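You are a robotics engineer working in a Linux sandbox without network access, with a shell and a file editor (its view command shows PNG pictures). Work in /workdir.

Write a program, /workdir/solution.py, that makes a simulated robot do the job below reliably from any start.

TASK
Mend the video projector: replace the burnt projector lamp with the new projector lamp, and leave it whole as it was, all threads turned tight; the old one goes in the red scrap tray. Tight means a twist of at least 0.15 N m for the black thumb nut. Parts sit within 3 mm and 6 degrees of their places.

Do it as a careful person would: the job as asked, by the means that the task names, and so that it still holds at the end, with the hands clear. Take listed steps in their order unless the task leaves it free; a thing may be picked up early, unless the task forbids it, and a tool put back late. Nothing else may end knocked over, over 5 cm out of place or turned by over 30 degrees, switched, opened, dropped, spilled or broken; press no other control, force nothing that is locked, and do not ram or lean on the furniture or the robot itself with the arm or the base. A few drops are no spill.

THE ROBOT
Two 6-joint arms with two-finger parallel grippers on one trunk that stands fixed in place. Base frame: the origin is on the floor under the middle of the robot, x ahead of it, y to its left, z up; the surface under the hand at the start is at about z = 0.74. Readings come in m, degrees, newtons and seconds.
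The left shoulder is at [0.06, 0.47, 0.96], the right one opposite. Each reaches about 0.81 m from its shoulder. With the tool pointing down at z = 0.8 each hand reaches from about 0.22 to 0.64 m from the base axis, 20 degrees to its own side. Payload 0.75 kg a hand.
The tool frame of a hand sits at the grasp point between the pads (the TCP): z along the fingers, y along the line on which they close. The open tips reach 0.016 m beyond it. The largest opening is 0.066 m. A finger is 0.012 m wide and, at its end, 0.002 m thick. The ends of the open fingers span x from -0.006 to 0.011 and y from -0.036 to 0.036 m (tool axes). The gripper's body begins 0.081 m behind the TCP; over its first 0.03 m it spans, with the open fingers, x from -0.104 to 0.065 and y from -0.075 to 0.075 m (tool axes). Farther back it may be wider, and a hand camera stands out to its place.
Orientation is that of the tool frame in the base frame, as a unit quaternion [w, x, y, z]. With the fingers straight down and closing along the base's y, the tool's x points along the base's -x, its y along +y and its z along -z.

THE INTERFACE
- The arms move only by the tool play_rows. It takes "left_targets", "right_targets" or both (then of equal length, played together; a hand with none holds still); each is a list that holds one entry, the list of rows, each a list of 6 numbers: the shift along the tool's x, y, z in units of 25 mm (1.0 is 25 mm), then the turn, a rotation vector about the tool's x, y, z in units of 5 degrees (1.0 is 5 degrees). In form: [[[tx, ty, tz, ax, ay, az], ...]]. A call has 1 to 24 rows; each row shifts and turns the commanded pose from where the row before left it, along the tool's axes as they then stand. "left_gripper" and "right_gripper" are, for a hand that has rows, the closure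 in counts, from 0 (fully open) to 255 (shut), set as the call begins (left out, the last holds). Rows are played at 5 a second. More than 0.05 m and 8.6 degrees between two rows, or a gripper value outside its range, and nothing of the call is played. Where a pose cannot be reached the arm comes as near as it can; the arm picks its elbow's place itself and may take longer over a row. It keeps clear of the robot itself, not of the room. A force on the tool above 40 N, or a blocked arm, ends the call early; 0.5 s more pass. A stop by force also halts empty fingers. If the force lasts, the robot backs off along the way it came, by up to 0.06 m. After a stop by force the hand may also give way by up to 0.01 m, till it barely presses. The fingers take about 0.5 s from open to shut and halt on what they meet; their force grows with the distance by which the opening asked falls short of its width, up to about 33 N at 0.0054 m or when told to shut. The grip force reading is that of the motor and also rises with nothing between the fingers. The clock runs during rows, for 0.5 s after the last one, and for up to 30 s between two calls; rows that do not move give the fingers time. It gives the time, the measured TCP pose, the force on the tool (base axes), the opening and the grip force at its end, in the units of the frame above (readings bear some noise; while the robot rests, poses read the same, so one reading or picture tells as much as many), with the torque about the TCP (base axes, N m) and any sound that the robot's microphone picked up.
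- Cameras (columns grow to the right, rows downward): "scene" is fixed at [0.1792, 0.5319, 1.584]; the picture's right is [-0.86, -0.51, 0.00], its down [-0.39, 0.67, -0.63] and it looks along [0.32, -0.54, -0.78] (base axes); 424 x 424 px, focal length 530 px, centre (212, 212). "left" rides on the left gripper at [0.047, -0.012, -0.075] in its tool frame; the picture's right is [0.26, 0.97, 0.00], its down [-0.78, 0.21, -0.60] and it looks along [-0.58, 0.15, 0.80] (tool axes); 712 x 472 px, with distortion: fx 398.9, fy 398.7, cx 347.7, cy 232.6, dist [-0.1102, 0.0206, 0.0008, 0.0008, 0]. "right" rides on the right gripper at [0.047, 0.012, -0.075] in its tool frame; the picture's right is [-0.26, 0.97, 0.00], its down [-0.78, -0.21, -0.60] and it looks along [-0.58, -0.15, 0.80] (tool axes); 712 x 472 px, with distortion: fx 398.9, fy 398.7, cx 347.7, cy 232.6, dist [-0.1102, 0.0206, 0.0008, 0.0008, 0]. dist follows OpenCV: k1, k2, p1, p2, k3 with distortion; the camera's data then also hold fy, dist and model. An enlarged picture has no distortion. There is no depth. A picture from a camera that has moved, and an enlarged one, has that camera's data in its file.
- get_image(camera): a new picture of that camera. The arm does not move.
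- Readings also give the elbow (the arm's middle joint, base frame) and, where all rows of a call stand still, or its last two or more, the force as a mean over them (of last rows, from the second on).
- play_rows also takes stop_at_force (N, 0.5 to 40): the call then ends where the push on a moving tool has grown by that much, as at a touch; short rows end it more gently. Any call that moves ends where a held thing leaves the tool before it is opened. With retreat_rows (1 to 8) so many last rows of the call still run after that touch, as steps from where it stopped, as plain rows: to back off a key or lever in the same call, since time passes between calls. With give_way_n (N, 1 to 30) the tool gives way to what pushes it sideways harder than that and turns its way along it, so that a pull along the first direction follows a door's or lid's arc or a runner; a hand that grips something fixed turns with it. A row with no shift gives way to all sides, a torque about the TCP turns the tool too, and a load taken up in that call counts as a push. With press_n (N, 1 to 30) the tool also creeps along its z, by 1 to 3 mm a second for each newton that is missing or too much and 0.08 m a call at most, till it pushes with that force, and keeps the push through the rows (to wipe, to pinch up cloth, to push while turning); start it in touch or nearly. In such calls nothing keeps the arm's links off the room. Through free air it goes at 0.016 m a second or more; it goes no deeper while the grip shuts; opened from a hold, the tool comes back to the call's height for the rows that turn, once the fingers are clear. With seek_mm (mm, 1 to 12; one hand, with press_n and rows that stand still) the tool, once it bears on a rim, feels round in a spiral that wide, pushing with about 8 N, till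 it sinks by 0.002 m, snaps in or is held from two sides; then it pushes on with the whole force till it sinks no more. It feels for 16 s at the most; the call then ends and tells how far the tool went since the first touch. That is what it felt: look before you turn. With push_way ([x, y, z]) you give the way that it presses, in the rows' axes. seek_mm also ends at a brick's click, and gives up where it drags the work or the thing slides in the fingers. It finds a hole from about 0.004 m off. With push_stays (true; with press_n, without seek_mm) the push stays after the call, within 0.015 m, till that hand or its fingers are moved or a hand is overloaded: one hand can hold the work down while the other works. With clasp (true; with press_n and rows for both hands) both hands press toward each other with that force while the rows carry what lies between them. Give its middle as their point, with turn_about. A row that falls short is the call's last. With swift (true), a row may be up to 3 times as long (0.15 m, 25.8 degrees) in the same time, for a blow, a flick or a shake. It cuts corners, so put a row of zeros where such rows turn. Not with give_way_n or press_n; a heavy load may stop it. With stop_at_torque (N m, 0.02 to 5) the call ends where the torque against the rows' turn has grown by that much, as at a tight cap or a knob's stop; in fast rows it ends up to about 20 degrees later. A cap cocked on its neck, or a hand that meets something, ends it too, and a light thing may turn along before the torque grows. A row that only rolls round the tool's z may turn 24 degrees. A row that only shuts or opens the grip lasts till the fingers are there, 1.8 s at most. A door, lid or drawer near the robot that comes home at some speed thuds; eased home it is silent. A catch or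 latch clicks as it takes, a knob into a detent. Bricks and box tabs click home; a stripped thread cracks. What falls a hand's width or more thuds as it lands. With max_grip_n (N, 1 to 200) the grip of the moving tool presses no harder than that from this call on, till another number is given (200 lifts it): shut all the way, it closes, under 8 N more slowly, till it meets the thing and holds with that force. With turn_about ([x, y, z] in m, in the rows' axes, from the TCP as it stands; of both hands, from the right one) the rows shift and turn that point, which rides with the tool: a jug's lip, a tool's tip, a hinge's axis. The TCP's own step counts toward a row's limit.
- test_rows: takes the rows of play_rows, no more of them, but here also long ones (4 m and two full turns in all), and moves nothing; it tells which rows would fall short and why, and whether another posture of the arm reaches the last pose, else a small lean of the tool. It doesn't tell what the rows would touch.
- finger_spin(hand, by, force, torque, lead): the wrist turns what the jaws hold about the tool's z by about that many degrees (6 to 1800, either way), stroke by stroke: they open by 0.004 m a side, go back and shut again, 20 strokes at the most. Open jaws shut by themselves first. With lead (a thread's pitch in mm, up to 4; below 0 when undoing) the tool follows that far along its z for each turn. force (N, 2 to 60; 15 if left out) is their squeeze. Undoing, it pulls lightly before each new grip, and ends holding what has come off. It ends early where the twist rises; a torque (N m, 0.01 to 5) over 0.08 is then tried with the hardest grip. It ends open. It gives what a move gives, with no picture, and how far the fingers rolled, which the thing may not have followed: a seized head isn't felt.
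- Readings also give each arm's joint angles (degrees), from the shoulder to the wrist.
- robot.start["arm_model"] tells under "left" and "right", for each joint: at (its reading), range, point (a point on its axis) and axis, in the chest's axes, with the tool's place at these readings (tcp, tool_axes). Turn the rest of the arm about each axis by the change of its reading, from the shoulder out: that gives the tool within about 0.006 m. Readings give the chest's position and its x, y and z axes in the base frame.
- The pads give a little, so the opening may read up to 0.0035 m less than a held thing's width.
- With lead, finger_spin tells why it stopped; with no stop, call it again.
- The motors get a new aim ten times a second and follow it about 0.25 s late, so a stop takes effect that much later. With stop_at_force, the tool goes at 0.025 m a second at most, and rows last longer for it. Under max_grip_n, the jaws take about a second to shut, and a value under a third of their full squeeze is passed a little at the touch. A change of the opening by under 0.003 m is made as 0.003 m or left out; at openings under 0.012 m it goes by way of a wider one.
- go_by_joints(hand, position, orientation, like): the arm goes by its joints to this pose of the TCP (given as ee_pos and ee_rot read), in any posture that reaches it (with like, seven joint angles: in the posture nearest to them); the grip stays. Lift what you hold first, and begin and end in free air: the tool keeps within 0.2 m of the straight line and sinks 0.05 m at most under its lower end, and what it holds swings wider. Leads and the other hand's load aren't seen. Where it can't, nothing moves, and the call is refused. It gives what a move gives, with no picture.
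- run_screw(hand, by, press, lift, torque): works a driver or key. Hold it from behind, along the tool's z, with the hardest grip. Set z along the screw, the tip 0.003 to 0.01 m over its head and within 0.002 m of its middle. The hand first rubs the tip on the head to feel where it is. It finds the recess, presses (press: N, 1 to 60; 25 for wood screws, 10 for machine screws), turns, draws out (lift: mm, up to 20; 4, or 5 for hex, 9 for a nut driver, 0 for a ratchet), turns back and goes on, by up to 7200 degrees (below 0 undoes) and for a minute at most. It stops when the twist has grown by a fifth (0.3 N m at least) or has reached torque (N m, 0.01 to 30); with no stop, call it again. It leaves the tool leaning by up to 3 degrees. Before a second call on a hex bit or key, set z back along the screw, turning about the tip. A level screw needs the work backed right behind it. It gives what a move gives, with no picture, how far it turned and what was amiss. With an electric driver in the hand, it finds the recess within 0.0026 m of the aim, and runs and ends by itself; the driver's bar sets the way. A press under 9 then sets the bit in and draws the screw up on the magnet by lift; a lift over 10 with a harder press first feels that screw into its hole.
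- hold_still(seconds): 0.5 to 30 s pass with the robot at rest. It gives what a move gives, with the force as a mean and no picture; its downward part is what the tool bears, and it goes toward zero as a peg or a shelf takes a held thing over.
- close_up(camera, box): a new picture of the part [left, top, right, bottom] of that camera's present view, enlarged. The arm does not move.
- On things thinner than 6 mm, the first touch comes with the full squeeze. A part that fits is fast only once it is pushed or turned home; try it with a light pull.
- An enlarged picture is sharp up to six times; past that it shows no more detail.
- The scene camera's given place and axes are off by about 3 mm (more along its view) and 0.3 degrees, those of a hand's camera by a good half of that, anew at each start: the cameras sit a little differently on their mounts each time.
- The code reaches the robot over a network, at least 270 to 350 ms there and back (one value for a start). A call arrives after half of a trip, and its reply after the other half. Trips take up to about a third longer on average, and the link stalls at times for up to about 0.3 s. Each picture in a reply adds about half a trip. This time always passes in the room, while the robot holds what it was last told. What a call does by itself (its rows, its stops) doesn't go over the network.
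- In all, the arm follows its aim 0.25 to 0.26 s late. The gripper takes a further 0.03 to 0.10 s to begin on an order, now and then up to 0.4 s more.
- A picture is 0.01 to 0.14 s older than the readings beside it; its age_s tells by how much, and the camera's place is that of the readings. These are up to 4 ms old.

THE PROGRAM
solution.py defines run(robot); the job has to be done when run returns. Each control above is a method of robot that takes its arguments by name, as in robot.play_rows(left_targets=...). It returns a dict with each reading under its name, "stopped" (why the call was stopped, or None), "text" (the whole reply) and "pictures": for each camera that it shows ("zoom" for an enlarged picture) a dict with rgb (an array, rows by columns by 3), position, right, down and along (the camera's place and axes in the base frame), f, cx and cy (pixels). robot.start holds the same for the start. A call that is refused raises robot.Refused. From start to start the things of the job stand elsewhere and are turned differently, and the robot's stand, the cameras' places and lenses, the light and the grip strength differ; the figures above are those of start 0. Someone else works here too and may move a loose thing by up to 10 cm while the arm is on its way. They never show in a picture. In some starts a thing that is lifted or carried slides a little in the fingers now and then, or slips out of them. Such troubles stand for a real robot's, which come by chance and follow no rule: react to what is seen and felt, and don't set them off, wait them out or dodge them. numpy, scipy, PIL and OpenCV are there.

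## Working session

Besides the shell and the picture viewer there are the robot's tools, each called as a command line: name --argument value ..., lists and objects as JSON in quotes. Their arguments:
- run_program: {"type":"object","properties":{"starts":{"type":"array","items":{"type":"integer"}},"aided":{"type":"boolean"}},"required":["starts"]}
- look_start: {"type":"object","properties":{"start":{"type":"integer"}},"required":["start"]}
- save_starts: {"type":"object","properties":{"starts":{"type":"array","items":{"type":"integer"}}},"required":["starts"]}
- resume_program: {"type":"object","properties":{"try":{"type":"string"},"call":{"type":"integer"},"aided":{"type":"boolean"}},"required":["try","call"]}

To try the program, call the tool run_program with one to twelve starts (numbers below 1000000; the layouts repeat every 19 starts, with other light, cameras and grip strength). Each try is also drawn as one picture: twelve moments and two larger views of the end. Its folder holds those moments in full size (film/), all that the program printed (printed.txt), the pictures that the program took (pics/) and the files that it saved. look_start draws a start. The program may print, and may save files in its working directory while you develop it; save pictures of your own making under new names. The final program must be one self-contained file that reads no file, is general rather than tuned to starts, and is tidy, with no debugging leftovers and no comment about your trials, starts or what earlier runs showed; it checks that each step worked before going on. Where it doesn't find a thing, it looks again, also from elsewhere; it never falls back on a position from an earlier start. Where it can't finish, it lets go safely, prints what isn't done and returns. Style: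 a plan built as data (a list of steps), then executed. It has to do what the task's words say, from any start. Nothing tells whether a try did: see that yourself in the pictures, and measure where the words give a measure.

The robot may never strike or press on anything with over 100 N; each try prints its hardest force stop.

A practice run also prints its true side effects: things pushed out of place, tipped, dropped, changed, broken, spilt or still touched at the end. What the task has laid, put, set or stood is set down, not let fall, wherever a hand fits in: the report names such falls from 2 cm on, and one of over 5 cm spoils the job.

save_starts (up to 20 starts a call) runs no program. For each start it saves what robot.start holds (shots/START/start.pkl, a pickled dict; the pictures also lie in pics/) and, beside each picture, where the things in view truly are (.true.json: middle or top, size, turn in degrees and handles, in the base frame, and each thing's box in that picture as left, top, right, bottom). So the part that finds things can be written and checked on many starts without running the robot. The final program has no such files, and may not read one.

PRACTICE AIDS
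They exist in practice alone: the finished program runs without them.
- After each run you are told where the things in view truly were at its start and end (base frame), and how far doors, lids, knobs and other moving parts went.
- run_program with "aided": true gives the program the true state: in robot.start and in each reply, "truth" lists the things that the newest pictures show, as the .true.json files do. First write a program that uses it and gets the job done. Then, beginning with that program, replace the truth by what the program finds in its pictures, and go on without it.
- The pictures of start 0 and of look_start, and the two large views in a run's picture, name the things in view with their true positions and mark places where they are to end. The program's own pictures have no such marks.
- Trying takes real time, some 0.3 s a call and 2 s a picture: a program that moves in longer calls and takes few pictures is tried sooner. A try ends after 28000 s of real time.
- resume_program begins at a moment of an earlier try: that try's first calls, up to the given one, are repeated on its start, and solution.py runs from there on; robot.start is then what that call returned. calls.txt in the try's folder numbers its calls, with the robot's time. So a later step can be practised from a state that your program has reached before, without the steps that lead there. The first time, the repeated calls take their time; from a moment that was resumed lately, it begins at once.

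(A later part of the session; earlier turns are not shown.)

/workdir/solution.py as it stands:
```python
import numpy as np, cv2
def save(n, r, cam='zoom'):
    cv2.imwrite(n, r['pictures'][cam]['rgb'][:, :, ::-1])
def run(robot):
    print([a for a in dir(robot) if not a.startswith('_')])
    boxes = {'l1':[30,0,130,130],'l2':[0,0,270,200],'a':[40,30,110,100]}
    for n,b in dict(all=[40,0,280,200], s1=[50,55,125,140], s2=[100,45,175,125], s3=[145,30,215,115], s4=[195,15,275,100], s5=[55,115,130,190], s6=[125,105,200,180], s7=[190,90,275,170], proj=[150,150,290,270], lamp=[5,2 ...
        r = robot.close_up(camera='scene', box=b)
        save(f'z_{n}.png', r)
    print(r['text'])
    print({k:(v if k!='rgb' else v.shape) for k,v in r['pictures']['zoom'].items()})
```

run_program --starts '[8]'

```text
start 8: the program ran to its end; ended at 5 s after 10 calls; force stops 0; side effects: none; picture: runs/002_start8/film.png
truly, at the start (base frame, m): new projector lamp middle [0.492, 0.266, 0.786], turned -53.0 degrees; grey lamp cover middle [0.447, -0.035, 0.848], turned -90.0 degrees; black thumb nut middle [0.447, 0.021, 0.858], turned -90.0 degrees; black thumb nut middle [0.447, -0.091, 0.858], turned -90.0 degrees; red scrap tray top [0.497, -0.225, 0.756], turned 90.0 degrees; red scrap tray middle [0.497, -0.225, 0.766], turned -90.0 degrees; blue screen spray middle [0.272, -0.34, 0.795], turned -90.0 degrees; video projector middle [0.439, 0.02, 0.807], turned -90.0 degrees; yellow swab tube middle [0.268, -0.398, 0.78], turned -90.0 degrees; purple screen cloth middle [0.413, -0.4, 0.759], its own corners [[0.345, -0.31, 0.759], [0.418, -0.392, 0.741], [0.466, -0.446, 0.741], [0.441, -0.297, 0.74]], 24% lying open; orange dust blower middle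 [0.582, -0.355, 0.792], turned -90.0 degrees; blue job board middle [0.507, 0.01, 0.746], turned -90.0 degrees; green polish jar middle [0.272, 0.362, 0.769], turned -90.0 degrees; projector leaflet middle [0.682, 0.01, 0.885], turned -90.0 degrees; red screen brush middle [0.268, 0.422, 0.785], turned -90.0 degrees
truly, at the end (base frame, m): new projector lamp middle [0.492, 0.266, 0.786], turned -53.0 degrees; grey lamp cover middle [0.447, -0.035, 0.848], turned -90.0 degrees; black thumb nut middle [0.447, 0.021, 0.858], turned -90.0 degrees; black thumb nut middle [0.447, -0.091, 0.858], turned -90.0 degrees; red scrap tray top [0.497, -0.225, 0.756], turned 90.0 degrees; red scrap tray middle [0.497, -0.225, 0.766], turned -90.0 degrees; blue screen spray middle [0.272, -0.34, 0.795], turned -90.0 degrees; video projector middle [0.439, 0.02, 0.807], turned -90.0 degrees; yellow swab tube middle [0.268, -0.398, 0.78], turned -90.0 degrees; purple screen cloth middle [0.413, -0.4, 0.759], its own corners [[0.345, -0.31, 0.759], [0.418, -0.392, 0.741], [0.466, -0.446, 0.741], [0.441, -0.297, 0.74]], 24% lying open; orange dust blower middle [0.582, -0.355, 0.792], turned -90.0 degrees; blue job board middle [0.507, 0.01, 0.746], turned -90.0 degrees; green polish jar middle [0.272, 0.362, 0.769], turned -90.0 degrees; projector leaflet middle [0.682, 0.01, 0.885], turned -90.0 degrees; red screen brush middle [0.268, 0.422, 0.785], turned -90.0 degrees
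['Refused', 'start']
6.06 times; it has an f, cx and cy of its own
{'position': array([0.1616, 0.0889, 1.758 ]), 'right': array([-0.2923, -0.9563,  0.    ]), 'down': array([-0.9111,  0.2785, -0.3038]), 'along': array([ 0.2906, -0.0888, -0.9527]), 'f': 2881.2, 'cx': 1253.8, 'cy': 72.7, 'age_s': 0.096, 'rgb': (424, 424, 3)}
```

```bash
cd /workdir; ls -R runs/002_start8 | head -50; cat runs/002_start8/calls.txt; python3 -c "
import cv2,numpy as np,glob
d='runs/002_start8/'
fs=[glob.glob(d+'**/z_'+n+'.png',recursive=True)[0] for n in 's1 s2 s3 s4 s5 s6 s7 proj lamp'.split()]
ims=[cv2.resize(cv2.imread(f),(560,560),interpolation=cv2.INTER_CUBIC) for f in fs]
cv2.imwrite('tmp/a.png',np.vstack([np.hstack(ims[r*3:r*3+3]) for r in range(3)]))
"
```

```text
runs/002_start8:
calls.txt
film
film.png
pics
printed.txt
solution.py
z_all.png
z_lamp.png
z_proj.png
z_s1.png
z_s2.png
z_s3.png
z_s4.png
z_s5.png
z_s6.png
z_s7.png

runs/002_start8/film:
00_0s.png
01_0s.png
02_0s.png
03_0s.png
04_0s.png
05_0s.png
06_5s.png
07_5s.png
08_5s.png
09_5s.png
10_5s.png
11_5s.png

runs/002_start8/pics:
000_left.json
000_left.png
000_right.json
000_right.png
000_scene.json
000_scene.png
001_zoom.json
001_zoom.png
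002_zoom.json
002_zoom.png
003_zoom.json
003_zoom.png
004_zoom.json
004_zoom.png
005_zoom.json
005_zoom.png
006_zoom.json
1 0.2 s close_up
2 0.7 s close_up
3 1.2 s close_up
4 1.6 s close_up
5 2.1 s close_up
6 2.6 s close_up
7 3.1 s close_up
8 3.6 s close_up
9 4.1 s close_up
10 4.5 s close_up
```

View /workdir/tmp/a.png

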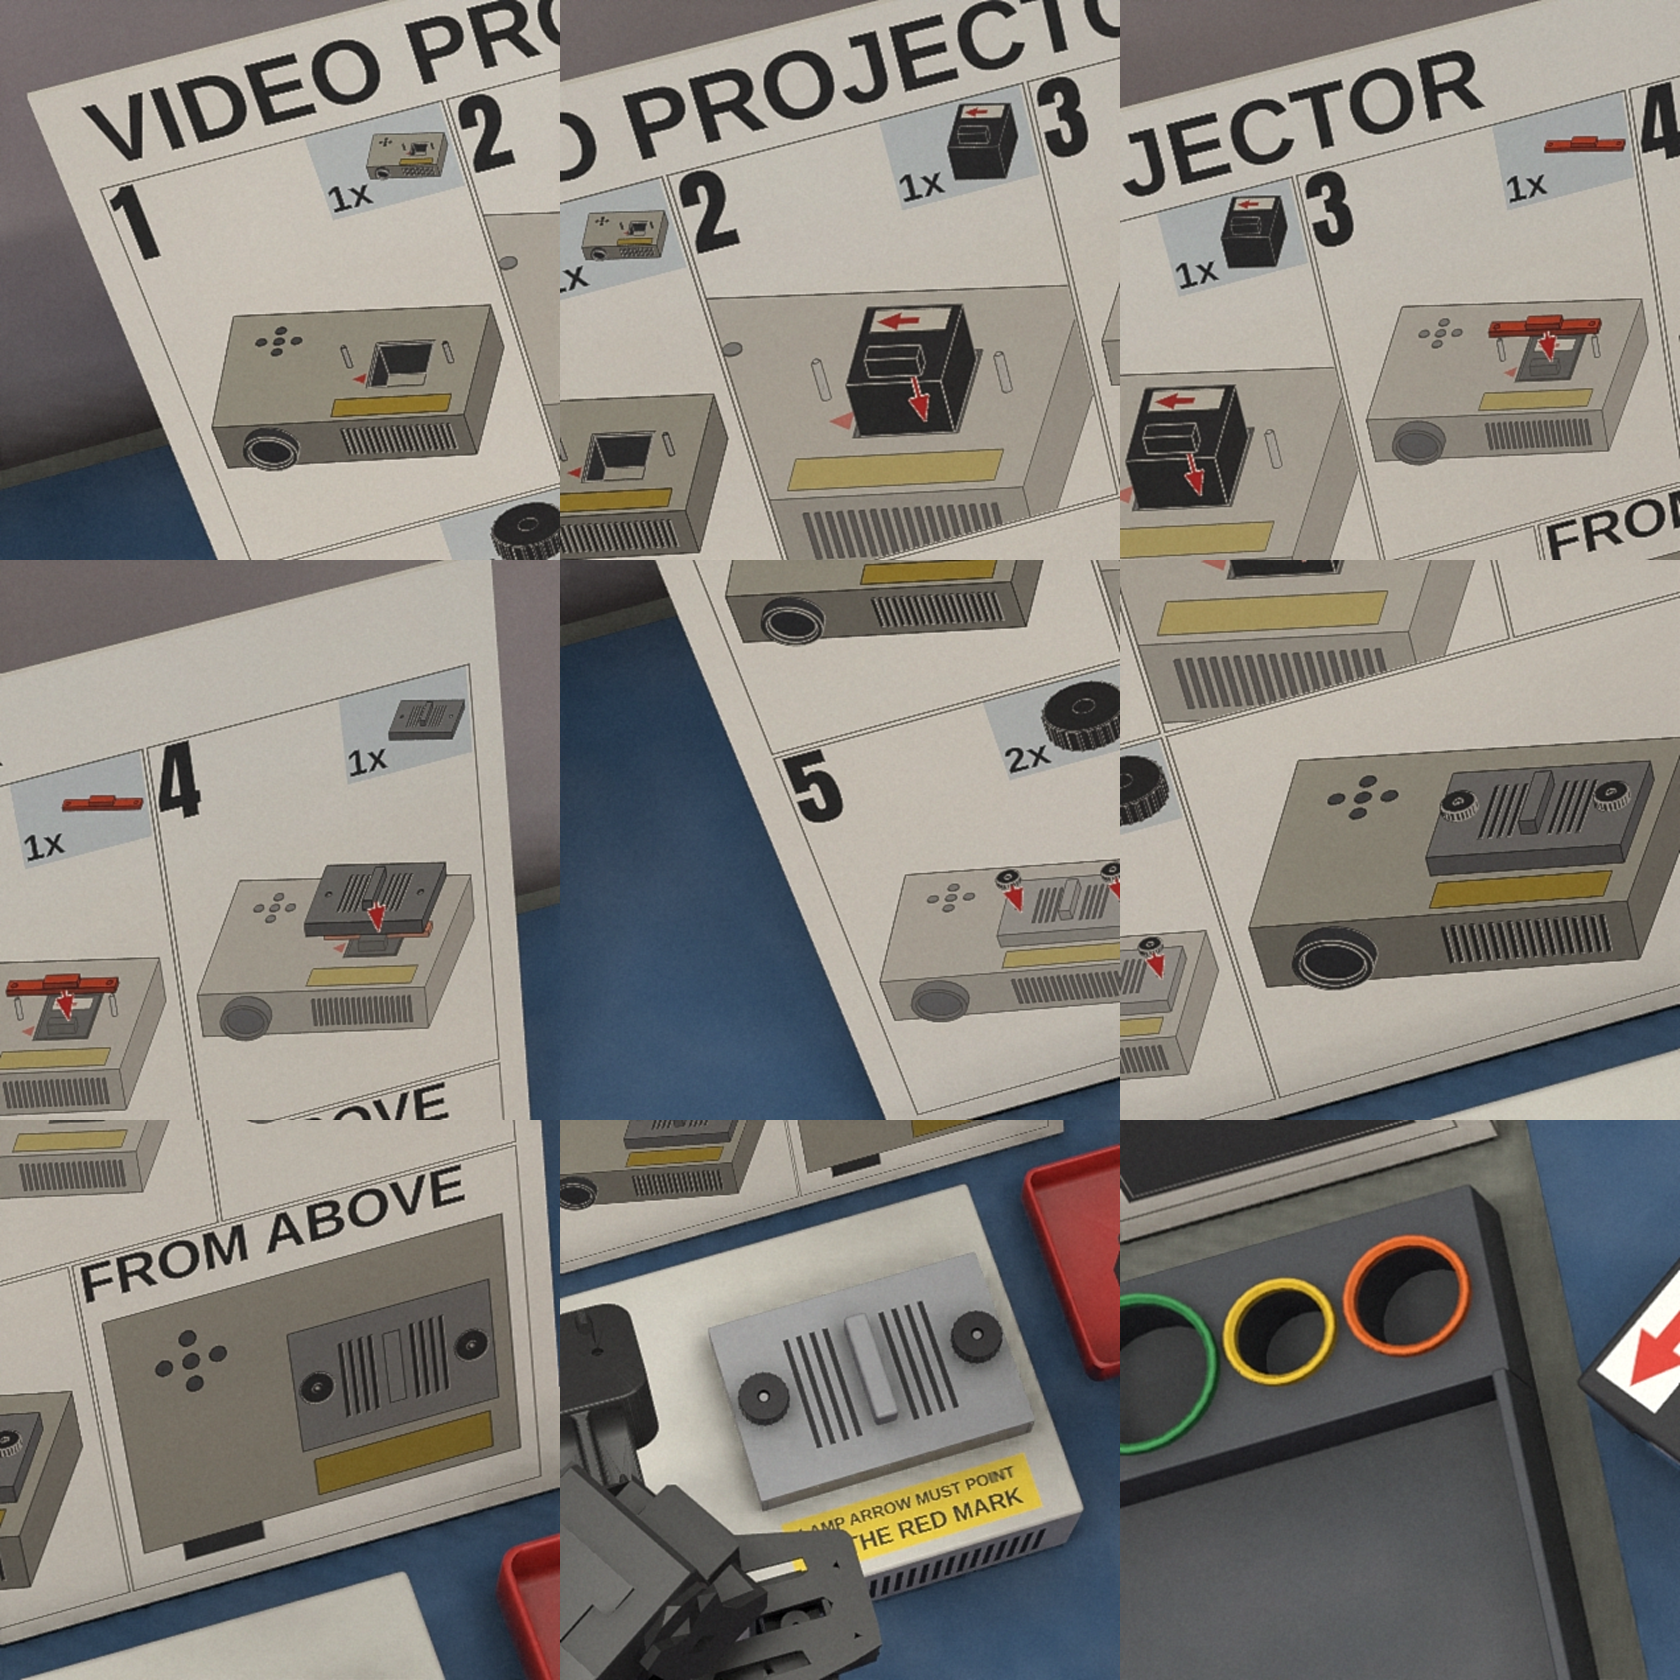

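```bash
cd /workdir; cat > tmp/chk.py <<'EOF'
import pickle, json, numpy as np, cv2
def proj(p, P):
    R=np.array([p['right'],p['down'],p['along']])
    X=(np.atleast_2d(P)-p['position'])@R.T
    K=np.array([[p['f'],0,p['cx']],[0,p.get('fy',p['f']),p['cy']],[0,0,1]])
    return cv2.projectPoints(X,np.zeros(3),np.zeros(3),K,np.array(p.get('dist',[0]*5),float))[0][:,0]
for i in range(19):
    s=pickle.load(open(f'shots/{i}/start.pkl','rb'))
    out=[]
    for c in ['scene','right','left']:
        p=s['pictures'][c]
        t=json.load(open(f'shots/{i}/pics/000_{c}.true.json'))['things']
        for x in t:
            if ('nut' in x['name'] or 'new' in x['name']) and 'box' in x:
                b=x['box']; u=proj(p,np.array(x['centre']))[0]
                out.append(f"{c[0]}:{x['name'][:3]} {(b[0]+b[2])/2-u[0]:.0f},{(b[1]+b[3])/2-u[1]:.0f}")
    print(i,s['pictures']['scene']['f'],s['pictures']['scene']['rgb'].shape,s['pictures']['left']['f'],s['pictures']['left']['rgb'].shape,out)
    for h in ['left','right']:
        from scipy.spatial.transform import Rotation as Ro
        q=s[h+'_ee_rot']; R=Ro.from_quat([*q[1:],q[0]]).as_matrix()
        p=s['pictures'][h]
        print('     ',h,np.round(R.T@(p['position']-s[h+'_ee_pos']),4),np.round(R.T@p['along'],3),np.round(R.T@p['right'],3),p['cx'],p['cy'],p['dist'])
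EOF
python3 tmp/chk.py
```

```text
0 530.5 (424, 424, 3) 398.9 (472, 712, 3) ['s:new -1,5', 's:bla -1,2', 's:bla -1,2', 'r:bla -22,4', 'l:new -11,-33']
      left [ 0.0466 -0.0113 -0.0769] [-0.577  0.151  0.803] [0.256 0.967 0.002] 347.7 232.6 [-0.1102  0.0206  0.0008  0.0008  0.    ]
      right [ 0.0463  0.0115 -0.0751] [-0.577 -0.153  0.802] [-0.256  0.967 -0.001] 347.7 232.6 [-0.1102  0.0206  0.0008  0.0008  0.    ]
1 582.5 (424, 424, 3) 398.9 (472, 712, 3) ['s:new 0,0', 's:bla -1,0', 's:bla -1,-0', 'r:new -13,-20', 'r:bla -21,13', 'r:bla -12,-3', 'l:new -0,-26', 'l:bla -11,-9']
      left [ 0.0462 -0.0121 -0.0763] [-0.576  0.153  0.803] [ 0.255  0.967 -0.001] 347.7 232.6 [-0.1102  0.0206  0.0008  0.0008  0.    ]
      right [ 0.047   0.0115 -0.0755] [-0.575 -0.152  0.804] [-0.257  0.966 -0.001] 347.7 232.6 [-0.1102  0.0206  0.0008  0.0008  0.    ]
2 546.1 (424, 424, 3) 398.9 (472, 712, 3) ['s:new 7,2', 's:bla 2,-0', 's:bla 2,-0', 'r:bla -8,-5', 'l:new -9,-2', 'l:bla -10,-11']
      left [ 0.0462 -0.0115 -0.077 ] [-0.577  0.154  0.802] [0.258 0.966 0.   ] 347.7 232.6 [-0.1102  0.0206  0.0008  0.0008  0.    ]
      right [ 0.0463  0.0111 -0.0753] [-0.577 -0.153  0.803] [-0.255  0.967  0.001] 347.7 232.6 [-0.1102  0.0206  0.0008  0.0008  0.    ]
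3 570.7 (424, 424, 3) 398.9 (472, 712, 3) ['s:new -0,-2', 's:bla -0,0', 's:bla 0,0', 'r:bla 22,-19', 'r:bla 15,-13', 'l:new -2,-30']
      left [ 0.0472 -0.0131 -0.0765] [-0.578  0.153  0.802] [0.256 0.967 0.001] 347.7 232.6 [-0.1102  0.0206  0.0008  0.0008  0.    ]
      right [ 0.0482  0.0131 -0.0754] [-0.577 -0.153  0.802] [-0.257  0.967  0.   ] 347.7 232.6 [-0.1102  0.0206  0.0008  0.0008  0.    ]
4 570.7 (424, 424, 3) 398.9 (472, 712, 3) ['s:new 2,6', 's:bla 2,0', 's:bla 2,0', 'r:bla -9,-5', 'r:bla -8,-33', 'l:new 1,-31', 'l:bla 2,-8']
      left [ 0.0483 -0.0128 -0.0766] [-0.576  0.151  0.803] [0.256 0.967 0.001] 347.7 232.6 [-0.1102  0.0206  0.0008  0.0008  0.    ]
      right [ 0.0465  0.0136 -0.0754] [-0.576 -0.153  0.803] [-0.257  0.967  0.   ] 347.7 232.6 [-0.1102  0.0206  0.0008  0.0008  0.    ]
5 442.4 (424, 424, 3) 398.9 (472, 712, 3) ['s:new 0,3', 's:bla -0,-1', 's:bla -1,-1', 'r:bla 32,-30', 'r:bla 4,-1', 'l:new -13,30', 'l:bla 28,-17']
      left [ 0.0473 -0.0114 -0.0764] [-0.577  0.151  0.802] [0.255 0.967 0.001] 347.7 232.6 [-0.1102  0.0206  0.0008  0.0008  0.    ]
      right [ 0.0459  0.012  -0.0754] [-0.576 -0.153  0.803] [-0.258  0.966 -0.001] 347.7 232.6 [-0.1102  0.0206  0.0008  0.0008  0.    ]
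6 531.5 (424, 424, 3) 398.9 (472, 712, 3) ['s:new -1,-2', 's:bla 0,-2', 's:bla 1,-2', 'r:bla -7,-13', 'l:new 8,-34']
      left [ 0.048  -0.0131 -0.0766] [-0.577  0.153  0.802] [ 0.255  0.967 -0.   ] 347.7 232.6 [-0.1102  0.0206  0.0008  0.0008  0.    ]
      right [ 0.0484  0.014  -0.0747] [-0.577 -0.153  0.803] [-0.257  0.967 -0.   ] 347.7 232.6 [-0.1102  0.0206  0.0008  0.0008  0.    ]
7 507.2 (424, 424, 3) 398.9 (472, 712, 3) ['s:new -4,-1', 's:bla -3,-3', 's:bla -2,-2', 'r:bla -25,6', 'r:bla -19,3', 'l:new 1,-6']
      left [ 0.0466 -0.012  -0.0763] [-0.577  0.152  0.803] [0.256 0.967 0.001] 347.7 232.6 [-0.1102  0.0206  0.0008  0.0008  0.    ]
      right [ 0.0469  0.0117 -0.0753] [-0.578 -0.155  0.801] [-0.257  0.967  0.002] 347.7 232.6 [-0.1102  0.0206  0.0008  0.0008  0.    ]
8 475.7 (424, 424, 3) 398.9 (472, 712, 3) ['s:new -0,2', 's:bla -2,0', 's:bla -2,1', 'r:bla -14,-4', 'l:new -2,6', 'l:bla -5,14']
      left [ 0.0465 -0.0131 -0.0768] [-0.576  0.153  0.803] [0.257 0.967 0.   ] 347.7 232.6 [-0.1102  0.0206  0.0008  0.0008  0.    ]
      right [ 0.0485  0.012  -0.075 ] [-0.577 -0.152  0.802] [-0.255  0.967 -0.   ] 347.7 232.6 [-0.1102  0.0206  0.0008  0.0008  0.    ]
9 582.5 (424, 424, 3) 398.9 (472, 712, 3) ['s:new -7,3', 's:bla -0,1', 's:bla -0,1', 'r:bla -2,15', 'l:new -8,-36']
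      left [ 0.048  -0.0118 -0.0764] [-0.576  0.154  0.803] [ 0.256  0.967 -0.001] 347.7 232.6 [-0.1102  0.0206  0.0008  0.0008  0.    ]
      right [ 0.0462  0.013  -0.075 ] [-0.577 -0.151  0.803] [-0.256  0.967 -0.003] 347.7 232.6 [-0.1102  0.0206  0.0008  0.0008  0.    ]
10 471.0 (424, 424, 3) 398.9 (472, 712, 3) ['s:new -0,1', 's:bla -1,1', 's:bla -1,2', 'r:bla 2,9', 'l:new 12,-0', 'l:bla 22,14']
      left [ 0.0473 -0.0132 -0.0765] [-0.576  0.152  0.803] [0.255 0.967 0.   ] 347.7 232.6 [-0.1102  0.0206  0.0008  0.0008  0.    ]
      right [ 0.0478  0.0133 -0.0752] [-0.577 -0.152  0.803] [-0.257  0.966 -0.001] 347.7 232.6 [-0.1102  0.0206  0.0008  0.0008  0.    ]
11 582.5 (424, 424, 3) 398.9 (472, 712, 3) ['s:new -3,6', 's:bla -1,1', 's:bla -1,2', 'l:new -1,16', 'l:bla 4,17']
      left [ 0.0469 -0.0117 -0.0764] [-0.577  0.153  0.802] [0.256 0.967 0.   ] 347.7 232.6 [-0.1102  0.0206  0.0008  0.0008  0.    ]
      right [ 0.0468  0.0119 -0.0751] [-0.577 -0.153  0.802] [-0.256  0.967  0.   ] 347.7 232.6 [-0.1102  0.0206  0.0008  0.0008  0.    ]
12 582.5 (424, 424, 3) 398.9 (472, 712, 3) ['s:new -2,3', 's:bla 1,-1', 's:bla -2,-1', 'r:bla -3,3', 'l:new 3,-15', 'l:bla 6,-2']
      left [ 0.0469 -0.0133 -0.0765] [-0.576  0.151  0.804] [0.256 0.967 0.002] 347.7 232.6 [-0.1102  0.0206  0.0008  0.0008  0.    ]
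      right [ 0.048   0.0125 -0.0753] [-0.575 -0.153  0.804] [-0.256  0.967  0.002] 347.7 232.6 [-0.1102  0.0206  0.0008  0.0008  0.    ]
13 528.5 (424, 424, 3) 398.9 (472, 712, 3) ['s:new 0,-6', 's:bla 1,1', 's:bla 1,2', 'r:new -53,-5', 'r:bla -9,-11', 'r:bla -6,3', 'l:new -10,-1']
      left [ 0.0478 -0.0131 -0.0765] [-0.577  0.153  0.802] [ 0.257  0.967 -0.   ] 347.7 232.6 [-0.1102  0.0206  0.0008  0.0008  0.    ]
      right [ 0.0477  0.0134 -0.0753] [-0.577 -0.152  0.802] [-0.256  0.967 -0.001] 347.7 232.6 [-0.1102  0.0206  0.0008  0.0008  0.    ]
14 466.3 (424, 424, 3) 398.9 (472, 712, 3) ['s:new -5,-0', 's:bla 0,-1', 's:bla 0,-0', 'r:bla -8,18', 'l:new 7,-10']
      left [ 0.0479 -0.0114 -0.0766] [-0.576  0.154  0.803] [0.258 0.966 0.   ] 347.7 232.6 [-0.1102  0.0206  0.0008  0.0008  0.    ]
      right [ 0.0457  0.0128 -0.0754] [-0.578 -0.151  0.802] [-0.255  0.967 -0.001] 347.7 232.6 [-0.1102  0.0206  0.0008  0.0008  0.    ]
15 582.5 (424, 424, 3) 398.9 (472, 712, 3) ['s:new -1,-1', 's:bla -2,1', 's:bla -2,1', 'r:bla -9,16', 'l:new 16,-6', 'l:bla 13,7']
      left [ 0.0469 -0.0111 -0.0767] [-0.577  0.152  0.802] [0.255 0.967 0.001] 347.7 232.6 [-0.1102  0.0206  0.0008  0.0008  0.    ]
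      right [ 0.046   0.0116 -0.0752] [-0.576 -0.155  0.802] [-0.258  0.966  0.001] 347.7 232.6 [-0.1102  0.0206  0.0008  0.0008  0.    ]
16 582.5 (424, 424, 3) 398.9 (472, 712, 3) ['s:new 5,4', 's:bla 0,-0', 's:bla 1,0', 'r:new -17,12', 'r:bla 6,13', 'l:new 20,-9', 'l:bla 27,5']
      left [ 0.0468 -0.0115 -0.0766] [-0.576  0.152  0.803] [0.256 0.967 0.001] 347.7 232.6 [-0.1102  0.0206  0.0008  0.0008  0.    ]
      right [ 0.0465  0.0121 -0.0754] [-0.575 -0.153  0.804] [-0.257  0.966  0.001] 347.7 232.6 [-0.1102  0.0206  0.0008  0.0008  0.    ]
17 582.5 (424, 424, 3) 398.9 (472, 712, 3) ['s:new -2,8', 's:bla -2,4', 's:bla -2,4', 'r:bla -13,23', 'l:new 9,-11', 'l:bla 11,7']
      left [ 0.0467 -0.0116 -0.0766] [-0.577  0.152  0.803] [ 0.255  0.967 -0.   ] 347.7 232.6 [-0.1102  0.0206  0.0008  0.0008  0.    ]
      right [ 0.0469  0.0111 -0.0755] [-0.575 -0.151  0.804] [-0.257  0.966 -0.002] 347.7 232.6 [-0.1102  0.0206  0.0008  0.0008  0.    ]
18 577.8 (424, 424, 3) 398.9 (472, 712, 3) ['s:new 4,1', 's:bla 4,-2', 's:bla 4,-2', 'r:bla 9,-8', 'l:new -6,31', 'l:bla 0,29']
      left [ 0.0465 -0.0133 -0.0771] [-0.576  0.152  0.803] [0.256 0.966 0.001] 347.7 232.6 [-0.1102  0.0206  0.0008  0.0008  0.    ]
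      right [ 0.0484  0.0124 -0.0753] [-0.577 -0.153  0.802] [-0.256  0.967  0.001] 347.7 232.6 [-0.1102  0.0206  0.0008  0.0008  0.    ]
```

```bash
cd /workdir; cat > lib0.py <<'EOF'
import numpy as np, cv2, pickle
from scipy.spatial.transform import Rotation as Rot
np.set_printoptions(precision=4, suppress=True, linewidth=150)
DOWN = np.diag([-1., 1., -1.])
def rv(v): return Rot.from_rotvec(v).as_matrix()
def lg(R): return Rot.from_matrix(R).as_rotvec()
def rz(d): return rv([0,0,np.radians(d)])
def rx(d): return rv([np.radians(d),0,0])
def ry(d): return rv([0,np.radians(d),0])
def q2R(q): return Rot.from_quat([*q[1:], q[0]]).as_matrix()
class Bot:
    def __init__(s, robot):
        s.robot = robot; s.r = dict(robot.start); s.cmd = {h: s.read(h) for h in ('left','right')}; s.log=[]
    def read(s, h): return np.array(s.r[h+'_ee_pos']), q2R(s.r[h+'_ee_rot'])
    def call(s, name, **k):
        r = getattr(s.robot, name)(**k); s.r.update(r); s.last=r; return r
    def rows(s, h, p, R, step=0.03, ang=7, n=None):
        p0, R0 = s.cmd[h]; w = lg(R0.T@R)
        n = n or max(1, int(np.ceil(max(np.linalg.norm(p-p0)/step, np.degrees(np.linalg.norm(w))/ang))))
        return [[*(((R0@rv(w*i/n)).T@(p-p0)/n)/0.025), *(np.degrees(w)/n/5)] for i in range(n)]
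    def move(s, h, p, R=None, step=0.03, grip=None, rest=1, **k):
        p=np.array(p,float); R = s.cmd[h][1] if R is None else R
        rows = s.rows(h, p, R, step) + [[0]*6]*rest
        if grip is not None: k[h+'_gripper']=grip
        for i in range(0,len(rows),24):
            r = s.call('play_rows', **{h+'_targets': [[list(map(float,x)) for x in rows[i:i+24]]]}, **k)
            if r['stopped']: print('STOP', r['stopped']); break
        s.cmd[h] = (p, R)
        s.show(h)
        return r
    def show(s,h):
        p,R=s.read(h); pc,Rc=s.cmd[h]
        print(f"t={s.r['time_s']:.1f} {h} cmd {pc} err_mm {np.round((p-pc)*1e3,1)} deg {np.round(np.degrees(lg(R@Rc.T)),1)} F {s.r[h+'_force']} M {s.r[h+'_moment']} w {s.r[h+'_grip_width']} g {s.r[h+'_grasp_force']} q {s.r[h+'_joint angles']}")
    def pic(s, cam, name, box=None):
        r = s.call('close_up',camera=cam,box=box) if box else s.call('get_image', camera=cam)
        p = r['pictures']['zoom' if box else cam]
        pickle.dump(dict(pic=p, r={k:v for k,v in s.r.items() if k!='pictures'}, cam=cam), open(name+'.pkl','wb'))
        cv2.imwrite(name+'.png', p['rgb'][:,:,::-1])
        return p
EOF
cat > e1.py <<'EOF'
def run(robot):
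    b=Bot(robot)
    r=b.move('right',[0.40,-0.135,0.98],DOWN); print(r['text']); print(r.keys(), r['pictures'].keys())
    b.pic('right','a1')
    b.move('right',[0.40,-0.135,0.98],DOWN)
    b.move('right',[0.447,-0.135,0.92],DOWN)
    b.pic('right','a2')
    b.move('right',[0.447,-0.191,0.89],DOWN)
    b.pic('right','a3')
    for d in ([0.002,0,0],[0.002,0,0],[0.002,0,0],[-0.002,0,0],[-0.002,0,0],[-0.002,0,0],[0,0.002,0],[0,0.002,0],[0,0.002,0],[0,-0.002,0],[0,-0.002,0],[0,-0.002,0],[0,0,0.002],[0,0,0.002],[0,0,0.002],[0,0,-0.002],[0,0,-0.002],[0,0,-0.002]):
        b.move('right',b.cmd['right'][0]+d)
    b.move('right',[0.447,-0.191,0.90],DOWN,grip=255,rest=4)
    b.pic('right','a4')
    b.move('right',[0.447,-0.191,0.90],DOWN@rz(90),grip=128,rest=4)
    b.pic('right','a5')
    b.move('right',[0.447,-0.191,0.90],DOWN@rz(-90),grip=128,rest=4)
    b.pic('right','a6')
    print(b.call('test_rows',right_targets=[[[0,8,0,0,0,0]]])['text'])
EOF
cat lib0.py e1.py > solution.py
```

```text
(no output)
```

run_program --starts '[3]'

```text
start 3: the program ran to its end; ended at 48 s after 33 calls; force stops 0; side effects: none; picture: runs/003_start3/film.png
truly, at the start (base frame, m): new projector lamp middle [0.457, 0.156, 0.786], turned -14.0 degrees; grey lamp cover middle [0.447, -0.135, 0.848], turned -90.0 degrees; black thumb nut middle [0.447, -0.079, 0.858], turned -90.0 degrees; black thumb nut middle [0.447, -0.191, 0.858], turned -90.0 degrees; red scrap tray top [0.497, -0.325, 0.756], turned 90.0 degrees; video projector middle [0.439, -0.08, 0.807], turned -90.0 degrees; red scrap tray middle [0.497, -0.325, 0.766], turned -90.0 degrees; green polish jar middle [0.272, 0.262, 0.769], turned -90.0 degrees; blue screen spray middle [0.272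, -0.44, 0.795], turned -90.0 degrees; red screen brush middle [0.268, 0.322, 0.785], turned -90.0 degrees; blue job board middle [0.507, -0.09, 0.746], turned -90.0 degrees; yellow swab tube middle [0.268, -0.498, 0.78], turned -90.0 degrees; purple screen cloth middle [0.413, -0.5, 0.759], its own corners [[0.345, -0.41, 0.759], [0.418, -0.492, 0.741], [0.466, -0.546, 0.741], [0.441, -0.397, 0.74]], 24% lying open; projector leaflet middle [0.682, -0.09, 0.885], turned -90.0 degrees; orange dust blower middle [0.582, -0.455, 0.792], turned -90.0 degrees
truly, at the end (base frame, m): new projector lamp middle [0.457, 0.156, 0.786], turned -14.0 degrees; grey lamp cover middle [0.447, -0.135, 0.848], turned -90.0 degrees; black thumb nut middle [0.447, -0.079, 0.858], turned -90.0 degrees; black thumb nut middle [0.447, -0.191, 0.858], turned -90.0 degrees; red scrap tray top [0.497, -0.325, 0.756], turned 90.0 degrees; video projector middle [0.439, -0.08, 0.807], turned -90.0 degrees; blue job board middle [0.507, -0.09, 0.746], turned -90.0 degrees; red scrap tray middle [0.497, -0.325, 0.766], turned -90.0 degrees; projector leaflet middle [0.682, -0.09, 0.885], turned -90.0 degrees; orange dust blower middle [0.582, -0.455, 0.792], turned -90.0 degrees; purple screen cloth middle [0.413, -0.5, 0.759], its own corners [[0.345, -0.41, 0.759], [0.418, -0.492, 0.741], [0.466, -0.546, 0.741], [0.441, -0.397, 0.74]], 24% lying open; green polish jar middle [0.272, 0.262, 0.769], turned -90.0 degrees; red screen brush middle [0.268, 0.322, 0.785], turned -90.0 degrees
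1] M [0.04, -0.04, 0.07] w 0.066 g 0.1 q [35.8, 29.8, 0.0, 80.9, 0.0, 70.2, 35.7]
t=20.2 right cmd [ 0.447 -0.185  0.89 ] err_mm [-0.3 -3.7 -4.6] deg [-0.6  0.7  0. ] F [-2.5, -2.4, -1.9] M [-0.02, -0.05, 0.08] w 0.066 g 0.0 q [36.1, 29.8, 0.0, 80.8, 0.0, 70.3, 36.0]
t=21.5 right cmd [ 0.447 -0.187  0.89 ] err_mm [ 0.5 -1.2 -3.6] deg [-0.6  0.6  0. ] F [0.4, 0.5, -0.5] M [-0.04, 0.06, -0.01] w 0.066 g 0.1 q [36.1, 29.8, 0.0, 80.7, 0.0, 70.4, 36.0]
t=22.8 right cmd [ 0.447 -0.189  0.89 ] err_mm [ 0.8  1.1 -3.6] deg [-0.5  0.5  0. ] F [4.0, 2.6, -0.5] M [-0.05, 0.04, -0.04] w 0.066 g 0.0 q [36.1, 29.8, 0.0, 80.7, 0.0, 70.3, 36.0]
t=24.1 right cmd [ 0.447 -0.191  0.89 ] err_mm [ 0.9  3.1 -3.6] deg [-0.5  0.5  0. ] F [5.5, 3.5, -0.4] M [-0.06, 0.03, -0.03] w 0.066 g 0.0 q [36.1, 29.8, 0.0, 80.7, 0.0, 70.2, 36.0]
t=25.4 right cmd [ 0.447 -0.191  0.892] err_mm [ 0.6  2.7 -5.8] deg [-0.6  0.5  0. ] F [5.5, 4.5, -1.2] M [0.03, -0.07, -0.07] w 0.066 g 0.0 q [36.0, 29.7, 0.0, 80.8, 0.0, 70.2, 36.0]
t=26.7 right cmd [ 0.447 -0.191  0.894] err_mm [-0.6  1.9 -7.8] deg [-0.7  0.9  0. ] F [3.1, 2.5, -1.7] M [0.03, -0.06, -0.06] w 0.066 g 0.1 q [36.0, 29.7, 0.0, 80.8, 0.0, 70.6, 36.0]
t=28.0 right cmd [ 0.447 -0.191  0.896] err_mm [-1.5  1.3 -9.3] deg [-0.8  1.   0. ] F [2.7, 3.4, -2.5] M [0.05, -0.06, -0.04] w 0.066 g 0.0 q [36.0, 29.7, 0.0, 80.8, 0.0, 70.9, 36.0]
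t=29.3 right cmd [ 0.447 -0.191  0.894] err_mm [-1.3  1.3 -7.1] deg [-0.8  1.   0. ] F [2.4, 2.2, -1.2] M [-0.07, 0.04, -0.06] w 0.066 g 0.1 q [36.0, 29.6, 0.0, 80.8, 0.0, 70.9, 36.0]
t=30.6 right cmd [ 0.447 -0.191  0.892] err_mm [-0.5  1.8 -4.8] deg [-0.6  0.7  0. ] F [4.4, 4.0, -0.5] M [-0.07, 0.06, -0.04] w 0.066 g 0.0 q [36.0, 29.6, 0.0, 80.8, 0.0, 70.6, 36.0]
t=31.9 right cmd [ 0.447 -0.191  0.89 ] err_mm [ 0.7  2.2 -2.9] deg [-0.3  0.5  0. ] F [4.8, 4.0, 0.3] M [-0.01, 0.06, -0.03] w 0.066 g 0.1 q [36.0, 29.6, 0.0, 80.8, 0.0, 70.3, 35.9]
t=33.8 right cmd [ 0.447 -0.191  0.9  ] err_mm [-2.3 -0.2 -9.1] deg [-0.9  1.   0. ] F [1.2, 1.4, -3.9] M [0.03, -0.02, -0.03] w 0.0 g 26.2 q [36.0, 29.2, 0.0, 80.8, -0.1, 71.5, 35.9]
t=38.6 right cmd [ 0.447 -0.191  0.9  ] err_mm [-1.4  0.8 -6.6] deg [-0.5  0.8  0.5] F [1.8, 1.6, -1.6] M [-0.05, -0.01, 0.09] w 0.033 g 0.0 q [36.0, 28.9, 0.0, 80.8, 0.1, 71.2, 125.3]
t=47.0 right cmd [ 0.447 -0.191  0.9  ] err_mm [-1.3  0.2 -5.3] deg [-0.6  0.8 -0.5] F [0.1, -0.3, -1.8] M [0.07, -0.04, -0.09] w 0.033 g 0.0 q [35.9, 28.8, 0.0, 80.6, 0.0, 71.6, -53.6]
every row is in reach
```

```bash
cd /workdir; head -42 runs/003_start3/printed.txt | cut -c1-330; cat > mont.py <<'EOF'
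import sys, cv2, numpy as np
# mont.py ncols scale files...
nc=int(sys.argv[1]); sc=float(sys.argv[2]); fs=sys.argv[3:]
ims=[]
for f in fs:
    im=cv2.imread(f)
    if im is None: print('missing',f); continue
    im=cv2.resize(im,None,fx=sc,fy=sc,interpolation=cv2.INTER_AREA if sc<1 else cv2.INTER_CUBIC)
    cv2.putText(im,f.split('/')[-1][:-4],(4,16),0,0.5,(0,255,0),1); ims.append(im)
H=max(i.shape[0] for i in ims); W=max(i.shape[1] for i in ims)
nr=-(-len(ims)//nc); out=np.zeros((nr*H,nc*W,3),np.uint8)
for k,im in enumerate(ims): out[k//nc*H:k//nc*H+im.shape[0],k%nc*W:k%nc*W+im.shape[1]]=im
cv2.imwrite('/workdir/tmp/a.png',out)
EOF
python3 mont.py 2 1 runs/003_start3/a?.png
```

```text
t=2.0 right cmd [ 0.4   -0.135  0.98 ] err_mm [-2.5 -3.4  0.3] deg [-0.5  0.5  0.1] F [-5.1, -5.8, -1.6] M [-0.02, 0.07, 0.08] w 0.066 g 0.1 q [44.5, 24.1, 0.0, 71.5, 0.0, 85.0, 44.3]
time_s: 2.0
left_ee_pos: [0.2825, 0.0584, 1.0562]
left_ee_rot: [-0.007, 0.002, 1.0, 0.009]
left_force: [-0.5, 0.5, -0.7]
left_moment: [0.06, 0.01, 0.0]
left_grip_width: 0.066
left_grasp_force: 0.0
left_joint angles: [61.5, 23.8, 0.0, 57.5, 0.3, 100.0, 61.2]
left_elbow: [0.1441, 0.316, 1.21]
right_ee_pos: [0.3975, -0.1384, 0.9803]
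right_ee_rot: [-0.004, -0.001, 1.0, -0.004]
right_force: [-5.1, -5.8, -1.6]
right_moment: [-0.02, 0.07, 0.08]
right_grip_width: 0.066
right_grasp_force: 0.1
right_joint angles: [44.5, 24.1, 0.0, 71.5, 0.0, 85.0, 44.3]
right_elbow: [0.1859, -0.3459, 1.21]
right joints allow a turn about the tool's z of: [130.0, -220.0]
chest position: [-0.0, -0.0, 0.96]
chest axes: [[1.0, 0.0, 0.0], [0.0, 1.0, 0.0], [0.0, 0.0, 1.0]]
dict_keys(['stopped', 'text', 'time_s', 'left_ee_pos', 'left_ee_rot', 'left_force', 'left_moment', 'left_grip_width', 'left_grasp_force', 'left_joint angles', 'left_elbow', 'right_ee_pos', 'right_ee_rot', 'right_force', 'right_moment', 'right_grip_width', 'right_grasp_force', 'right_joint angles', 'right_elbow', "right joints al
t=3.9 right cmd [ 0.4   -0.135  0.98 ] err_mm [-2.3 -3.1  0.5] deg [-0.3  0.3  0.1] F [-3.8, -4.6, -1.4] M [0.01, 0.07, 0.09] w 0.066 g 0.1 q [44.5, 24.1, 0.0, 71.5, 0.0, 85.0, 44.3]
t=5.5 right cmd [ 0.447 -0.135  0.92 ] err_mm [-3.9  0.9  0.3] deg [-0.5  0.3 -0.1] F [-6.9, -4.7, -0.6] M [-0.01, 0.05, -0.1] w 0.066 g 0.1 q [41.3, 34.0, 0.0, 66.7, -0.1, 80.0, 41.3]
t=7.8 right cmd [ 0.447 -0.191  0.89 ] err_mm [-0.9  2.8 -6.4] deg [-0.6  0.7 -0.1] F [6.7, 5.5, -0.7] M [-0.07, 0.03, -0.06] w 0.066 g 0.0 q [36.2, 29.9, 0.0, 81.0, -0.1, 70.1, 36.2]
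t=9.7 right cmd [ 0.449 -0.191  0.89 ] err_mm [-2.9  2.6 -6.2] deg [-0.6  0.7  0.1] F [0.5, 0.9, -1.6] M [0.01, -0.09, -0.07] w 0.066 g 0.1 q [36.1, 29.9, 0.0, 81.0, -0.1, 70.1, 36.0]
t=11.0 right cmd [ 0.451 -0.191  0.89 ] err_mm [-4.3  1.5 -5.3] deg [-0.7  0.9  0.1] F [-3.6, -1.6, -1.5] M [-0.02, -0.09, -0.09] w 0.066 g 0.0 q [36.0, 29.9, 0.0, 80.9, -0.1, 70.4, 35.9]
t=12.3 right cmd [ 0.453 -0.191  0.89 ] err_mm [-4.   0.8 -3.8] deg [-0.5  0.6  0.1] F [-4.5, -2.1, -1.6] M [-0.01, -0.09, -0.08] w 0.066 g 0.1 q [35.8, 29.9, 0.0, 80.5, 0.0, 70.5, 35.6]
t=13.6 right cmd [ 0.451 -0.191  0.89 ] err_mm [-1.6  1.  -3.3] deg [-0.5  0.6  0.1] F [-1.0, 0.7, -1.5] M [-0.01, -0.02, -0.04] w 0.066 g 0.0 q [35.8, 29.9, 0.0, 80.4, 0.0, 70.5, 35.6]
t=14.9 right cmd [ 0.449 -0.191  0.89 ] err_mm [ 0.9  1.6 -3.5] deg [-0.5  0.3  0.1] F [4.7, 3.8, -0.2] M [-0.05, 0.06, 0.01] w 0.066 g 0.1 q [35.7, 29.9, 0.0, 80.5, 0.0, 70.2, 35.6]
t=16.2 right cmd [ 0.447 -0.191  0.89 ] err_mm [ 2.   0.7 -5.3] deg [-0.5  0.5  0.1] F [6.0, 3.6, 0.3] M [-0.03, 0.04, 0.01] w 0.066 g 0.0 q [35.7, 29.8, 0.0, 80.9, 0.0, 70.0, 35.6]
t=17.5 right cmd [ 0.447 -0.189  0.89 ] err_mm [ 1.7 -1.4 -5.3] deg [-0.6  0.6  0.1] F [3.3, 2.7, -1.6] M [0.04, -0.08, 0.04] w 0.066 g 0.1 q [35.8, 29.8, 0.0, 80.9, 0.0, 70.1, 35.6]
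t=18.9 right cmd [ 0.447 -0.187  0.89 ] err_mm [ 0.8 -3.3 -5.2] deg [-0.6  0.7  0.1] F [-2.7, -1.8, -1.1] M [0.04, -0.04, 0.07] w 0.066 g 0.1 q [35.8, 29.8, 0.0, 80.9, 0.0, 70.2, 35.7]
t=20.2 right cmd [ 0.447 -0.185  0.89 ] err_mm [-0.3 -3.7 -4.6] deg [-0.6  0.7  0. ] F [-2.5, -2.4, -1.9] M [-0.02, -0.05, 0.08] w 0.066 g 0.0 q [36.1, 29.8, 0.0, 80.8, 0.0, 70.3, 36.0]
t=21.5 right cmd [ 0.447 -0.187  0.89 ] err_mm [ 0.5 -1.2 -3.6] deg [-0.6  0.6  0. ] F [0.4, 0.5, -0.5] M [-0.04, 0.06, -0.01] w 0.066 g 0.1 q [36.1, 29.8, 0.0, 80.7, 0.0, 70.4, 36.0]
t=22.8 right cmd [ 0.447 -0.189  0.89 ] err_mm [ 0.8  1.1 -3.6] deg [-0.5  0.5  0. ] F [4.0, 2.6, -0.5] M [-0.05, 0.04, -0.04] w 0.066 g 0.0 q [36.1, 29.8, 0.0, 80.7, 0.0, 70.3, 36.0]
t=24.1 right cmd [ 0.447 -0.191  0.89 ] err_mm [ 0.9  3.1 -3.6] deg [-0.5  0.5  0. ] F [5.5, 3.5, -0.4] M [-0.06, 0.03, -0.03] w 0.066 g 0.0 q [36.1, 29.8, 0.0, 80.7, 0.0, 70.2, 36.0]
t=25.4 right cmd [ 0.447 -0.191  0.892] err_mm [ 0.6  2.7 -5.8] deg [-0.6  0.5  0. ] F [5.5, 4.5, -1.2] M [0.03, -0.07, -0.07] w 0.066 g 0.0 q [36.0, 29.7, 0.0, 80.8, 0.0, 70.2, 36.0]
t=26.7 right cmd [ 0.447 -0.191  0.894] err_mm [-0.6  1.9 -7.8] deg [-0.7  0.9  0. ] F [3.1, 2.5, -1.7] M [0.03, -0.06, -0.06] w 0.066 g 0.1 q [36.0, 29.7, 0.0, 80.8, 0.0, 70.6, 36.0]
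t=28.0 right cmd [ 0.447 -0.191  0.896] err_mm [-1.5  1.3 -9.3] deg [-0.8  1.   0. ] F [2.7, 3.4, -2.5] M [0.05, -0.06, -0.04] w 0.066 g 0.0 q [36.0, 29.7, 0.0, 80.8, 0.0, 70.9, 36.0]
t=29.3 right cmd [ 0.447 -0.191  0.894] err_mm [-1.3  1.3 -7.1] deg [-0.8  1.   0. ] F [2.4, 2.2, -1.2] M [-0.07, 0.04, -0.06] w 0.066 g 0.1 q [36.0, 29.6, 0.0, 80.8, 0.0, 70.9, 36.0]
t=30.6 right cmd [ 0.447 -0.191  0.892] err_mm [-0.5  1.8 -4.8] deg [-0.6  0.7  0. ] F [4.4, 4.0, -0.5] M [-0.07, 0.06, -0.04] w 0.066 g 0.0 q [36.0, 29.6, 0.0, 80.8, 0.0, 70.6, 36.0]
```

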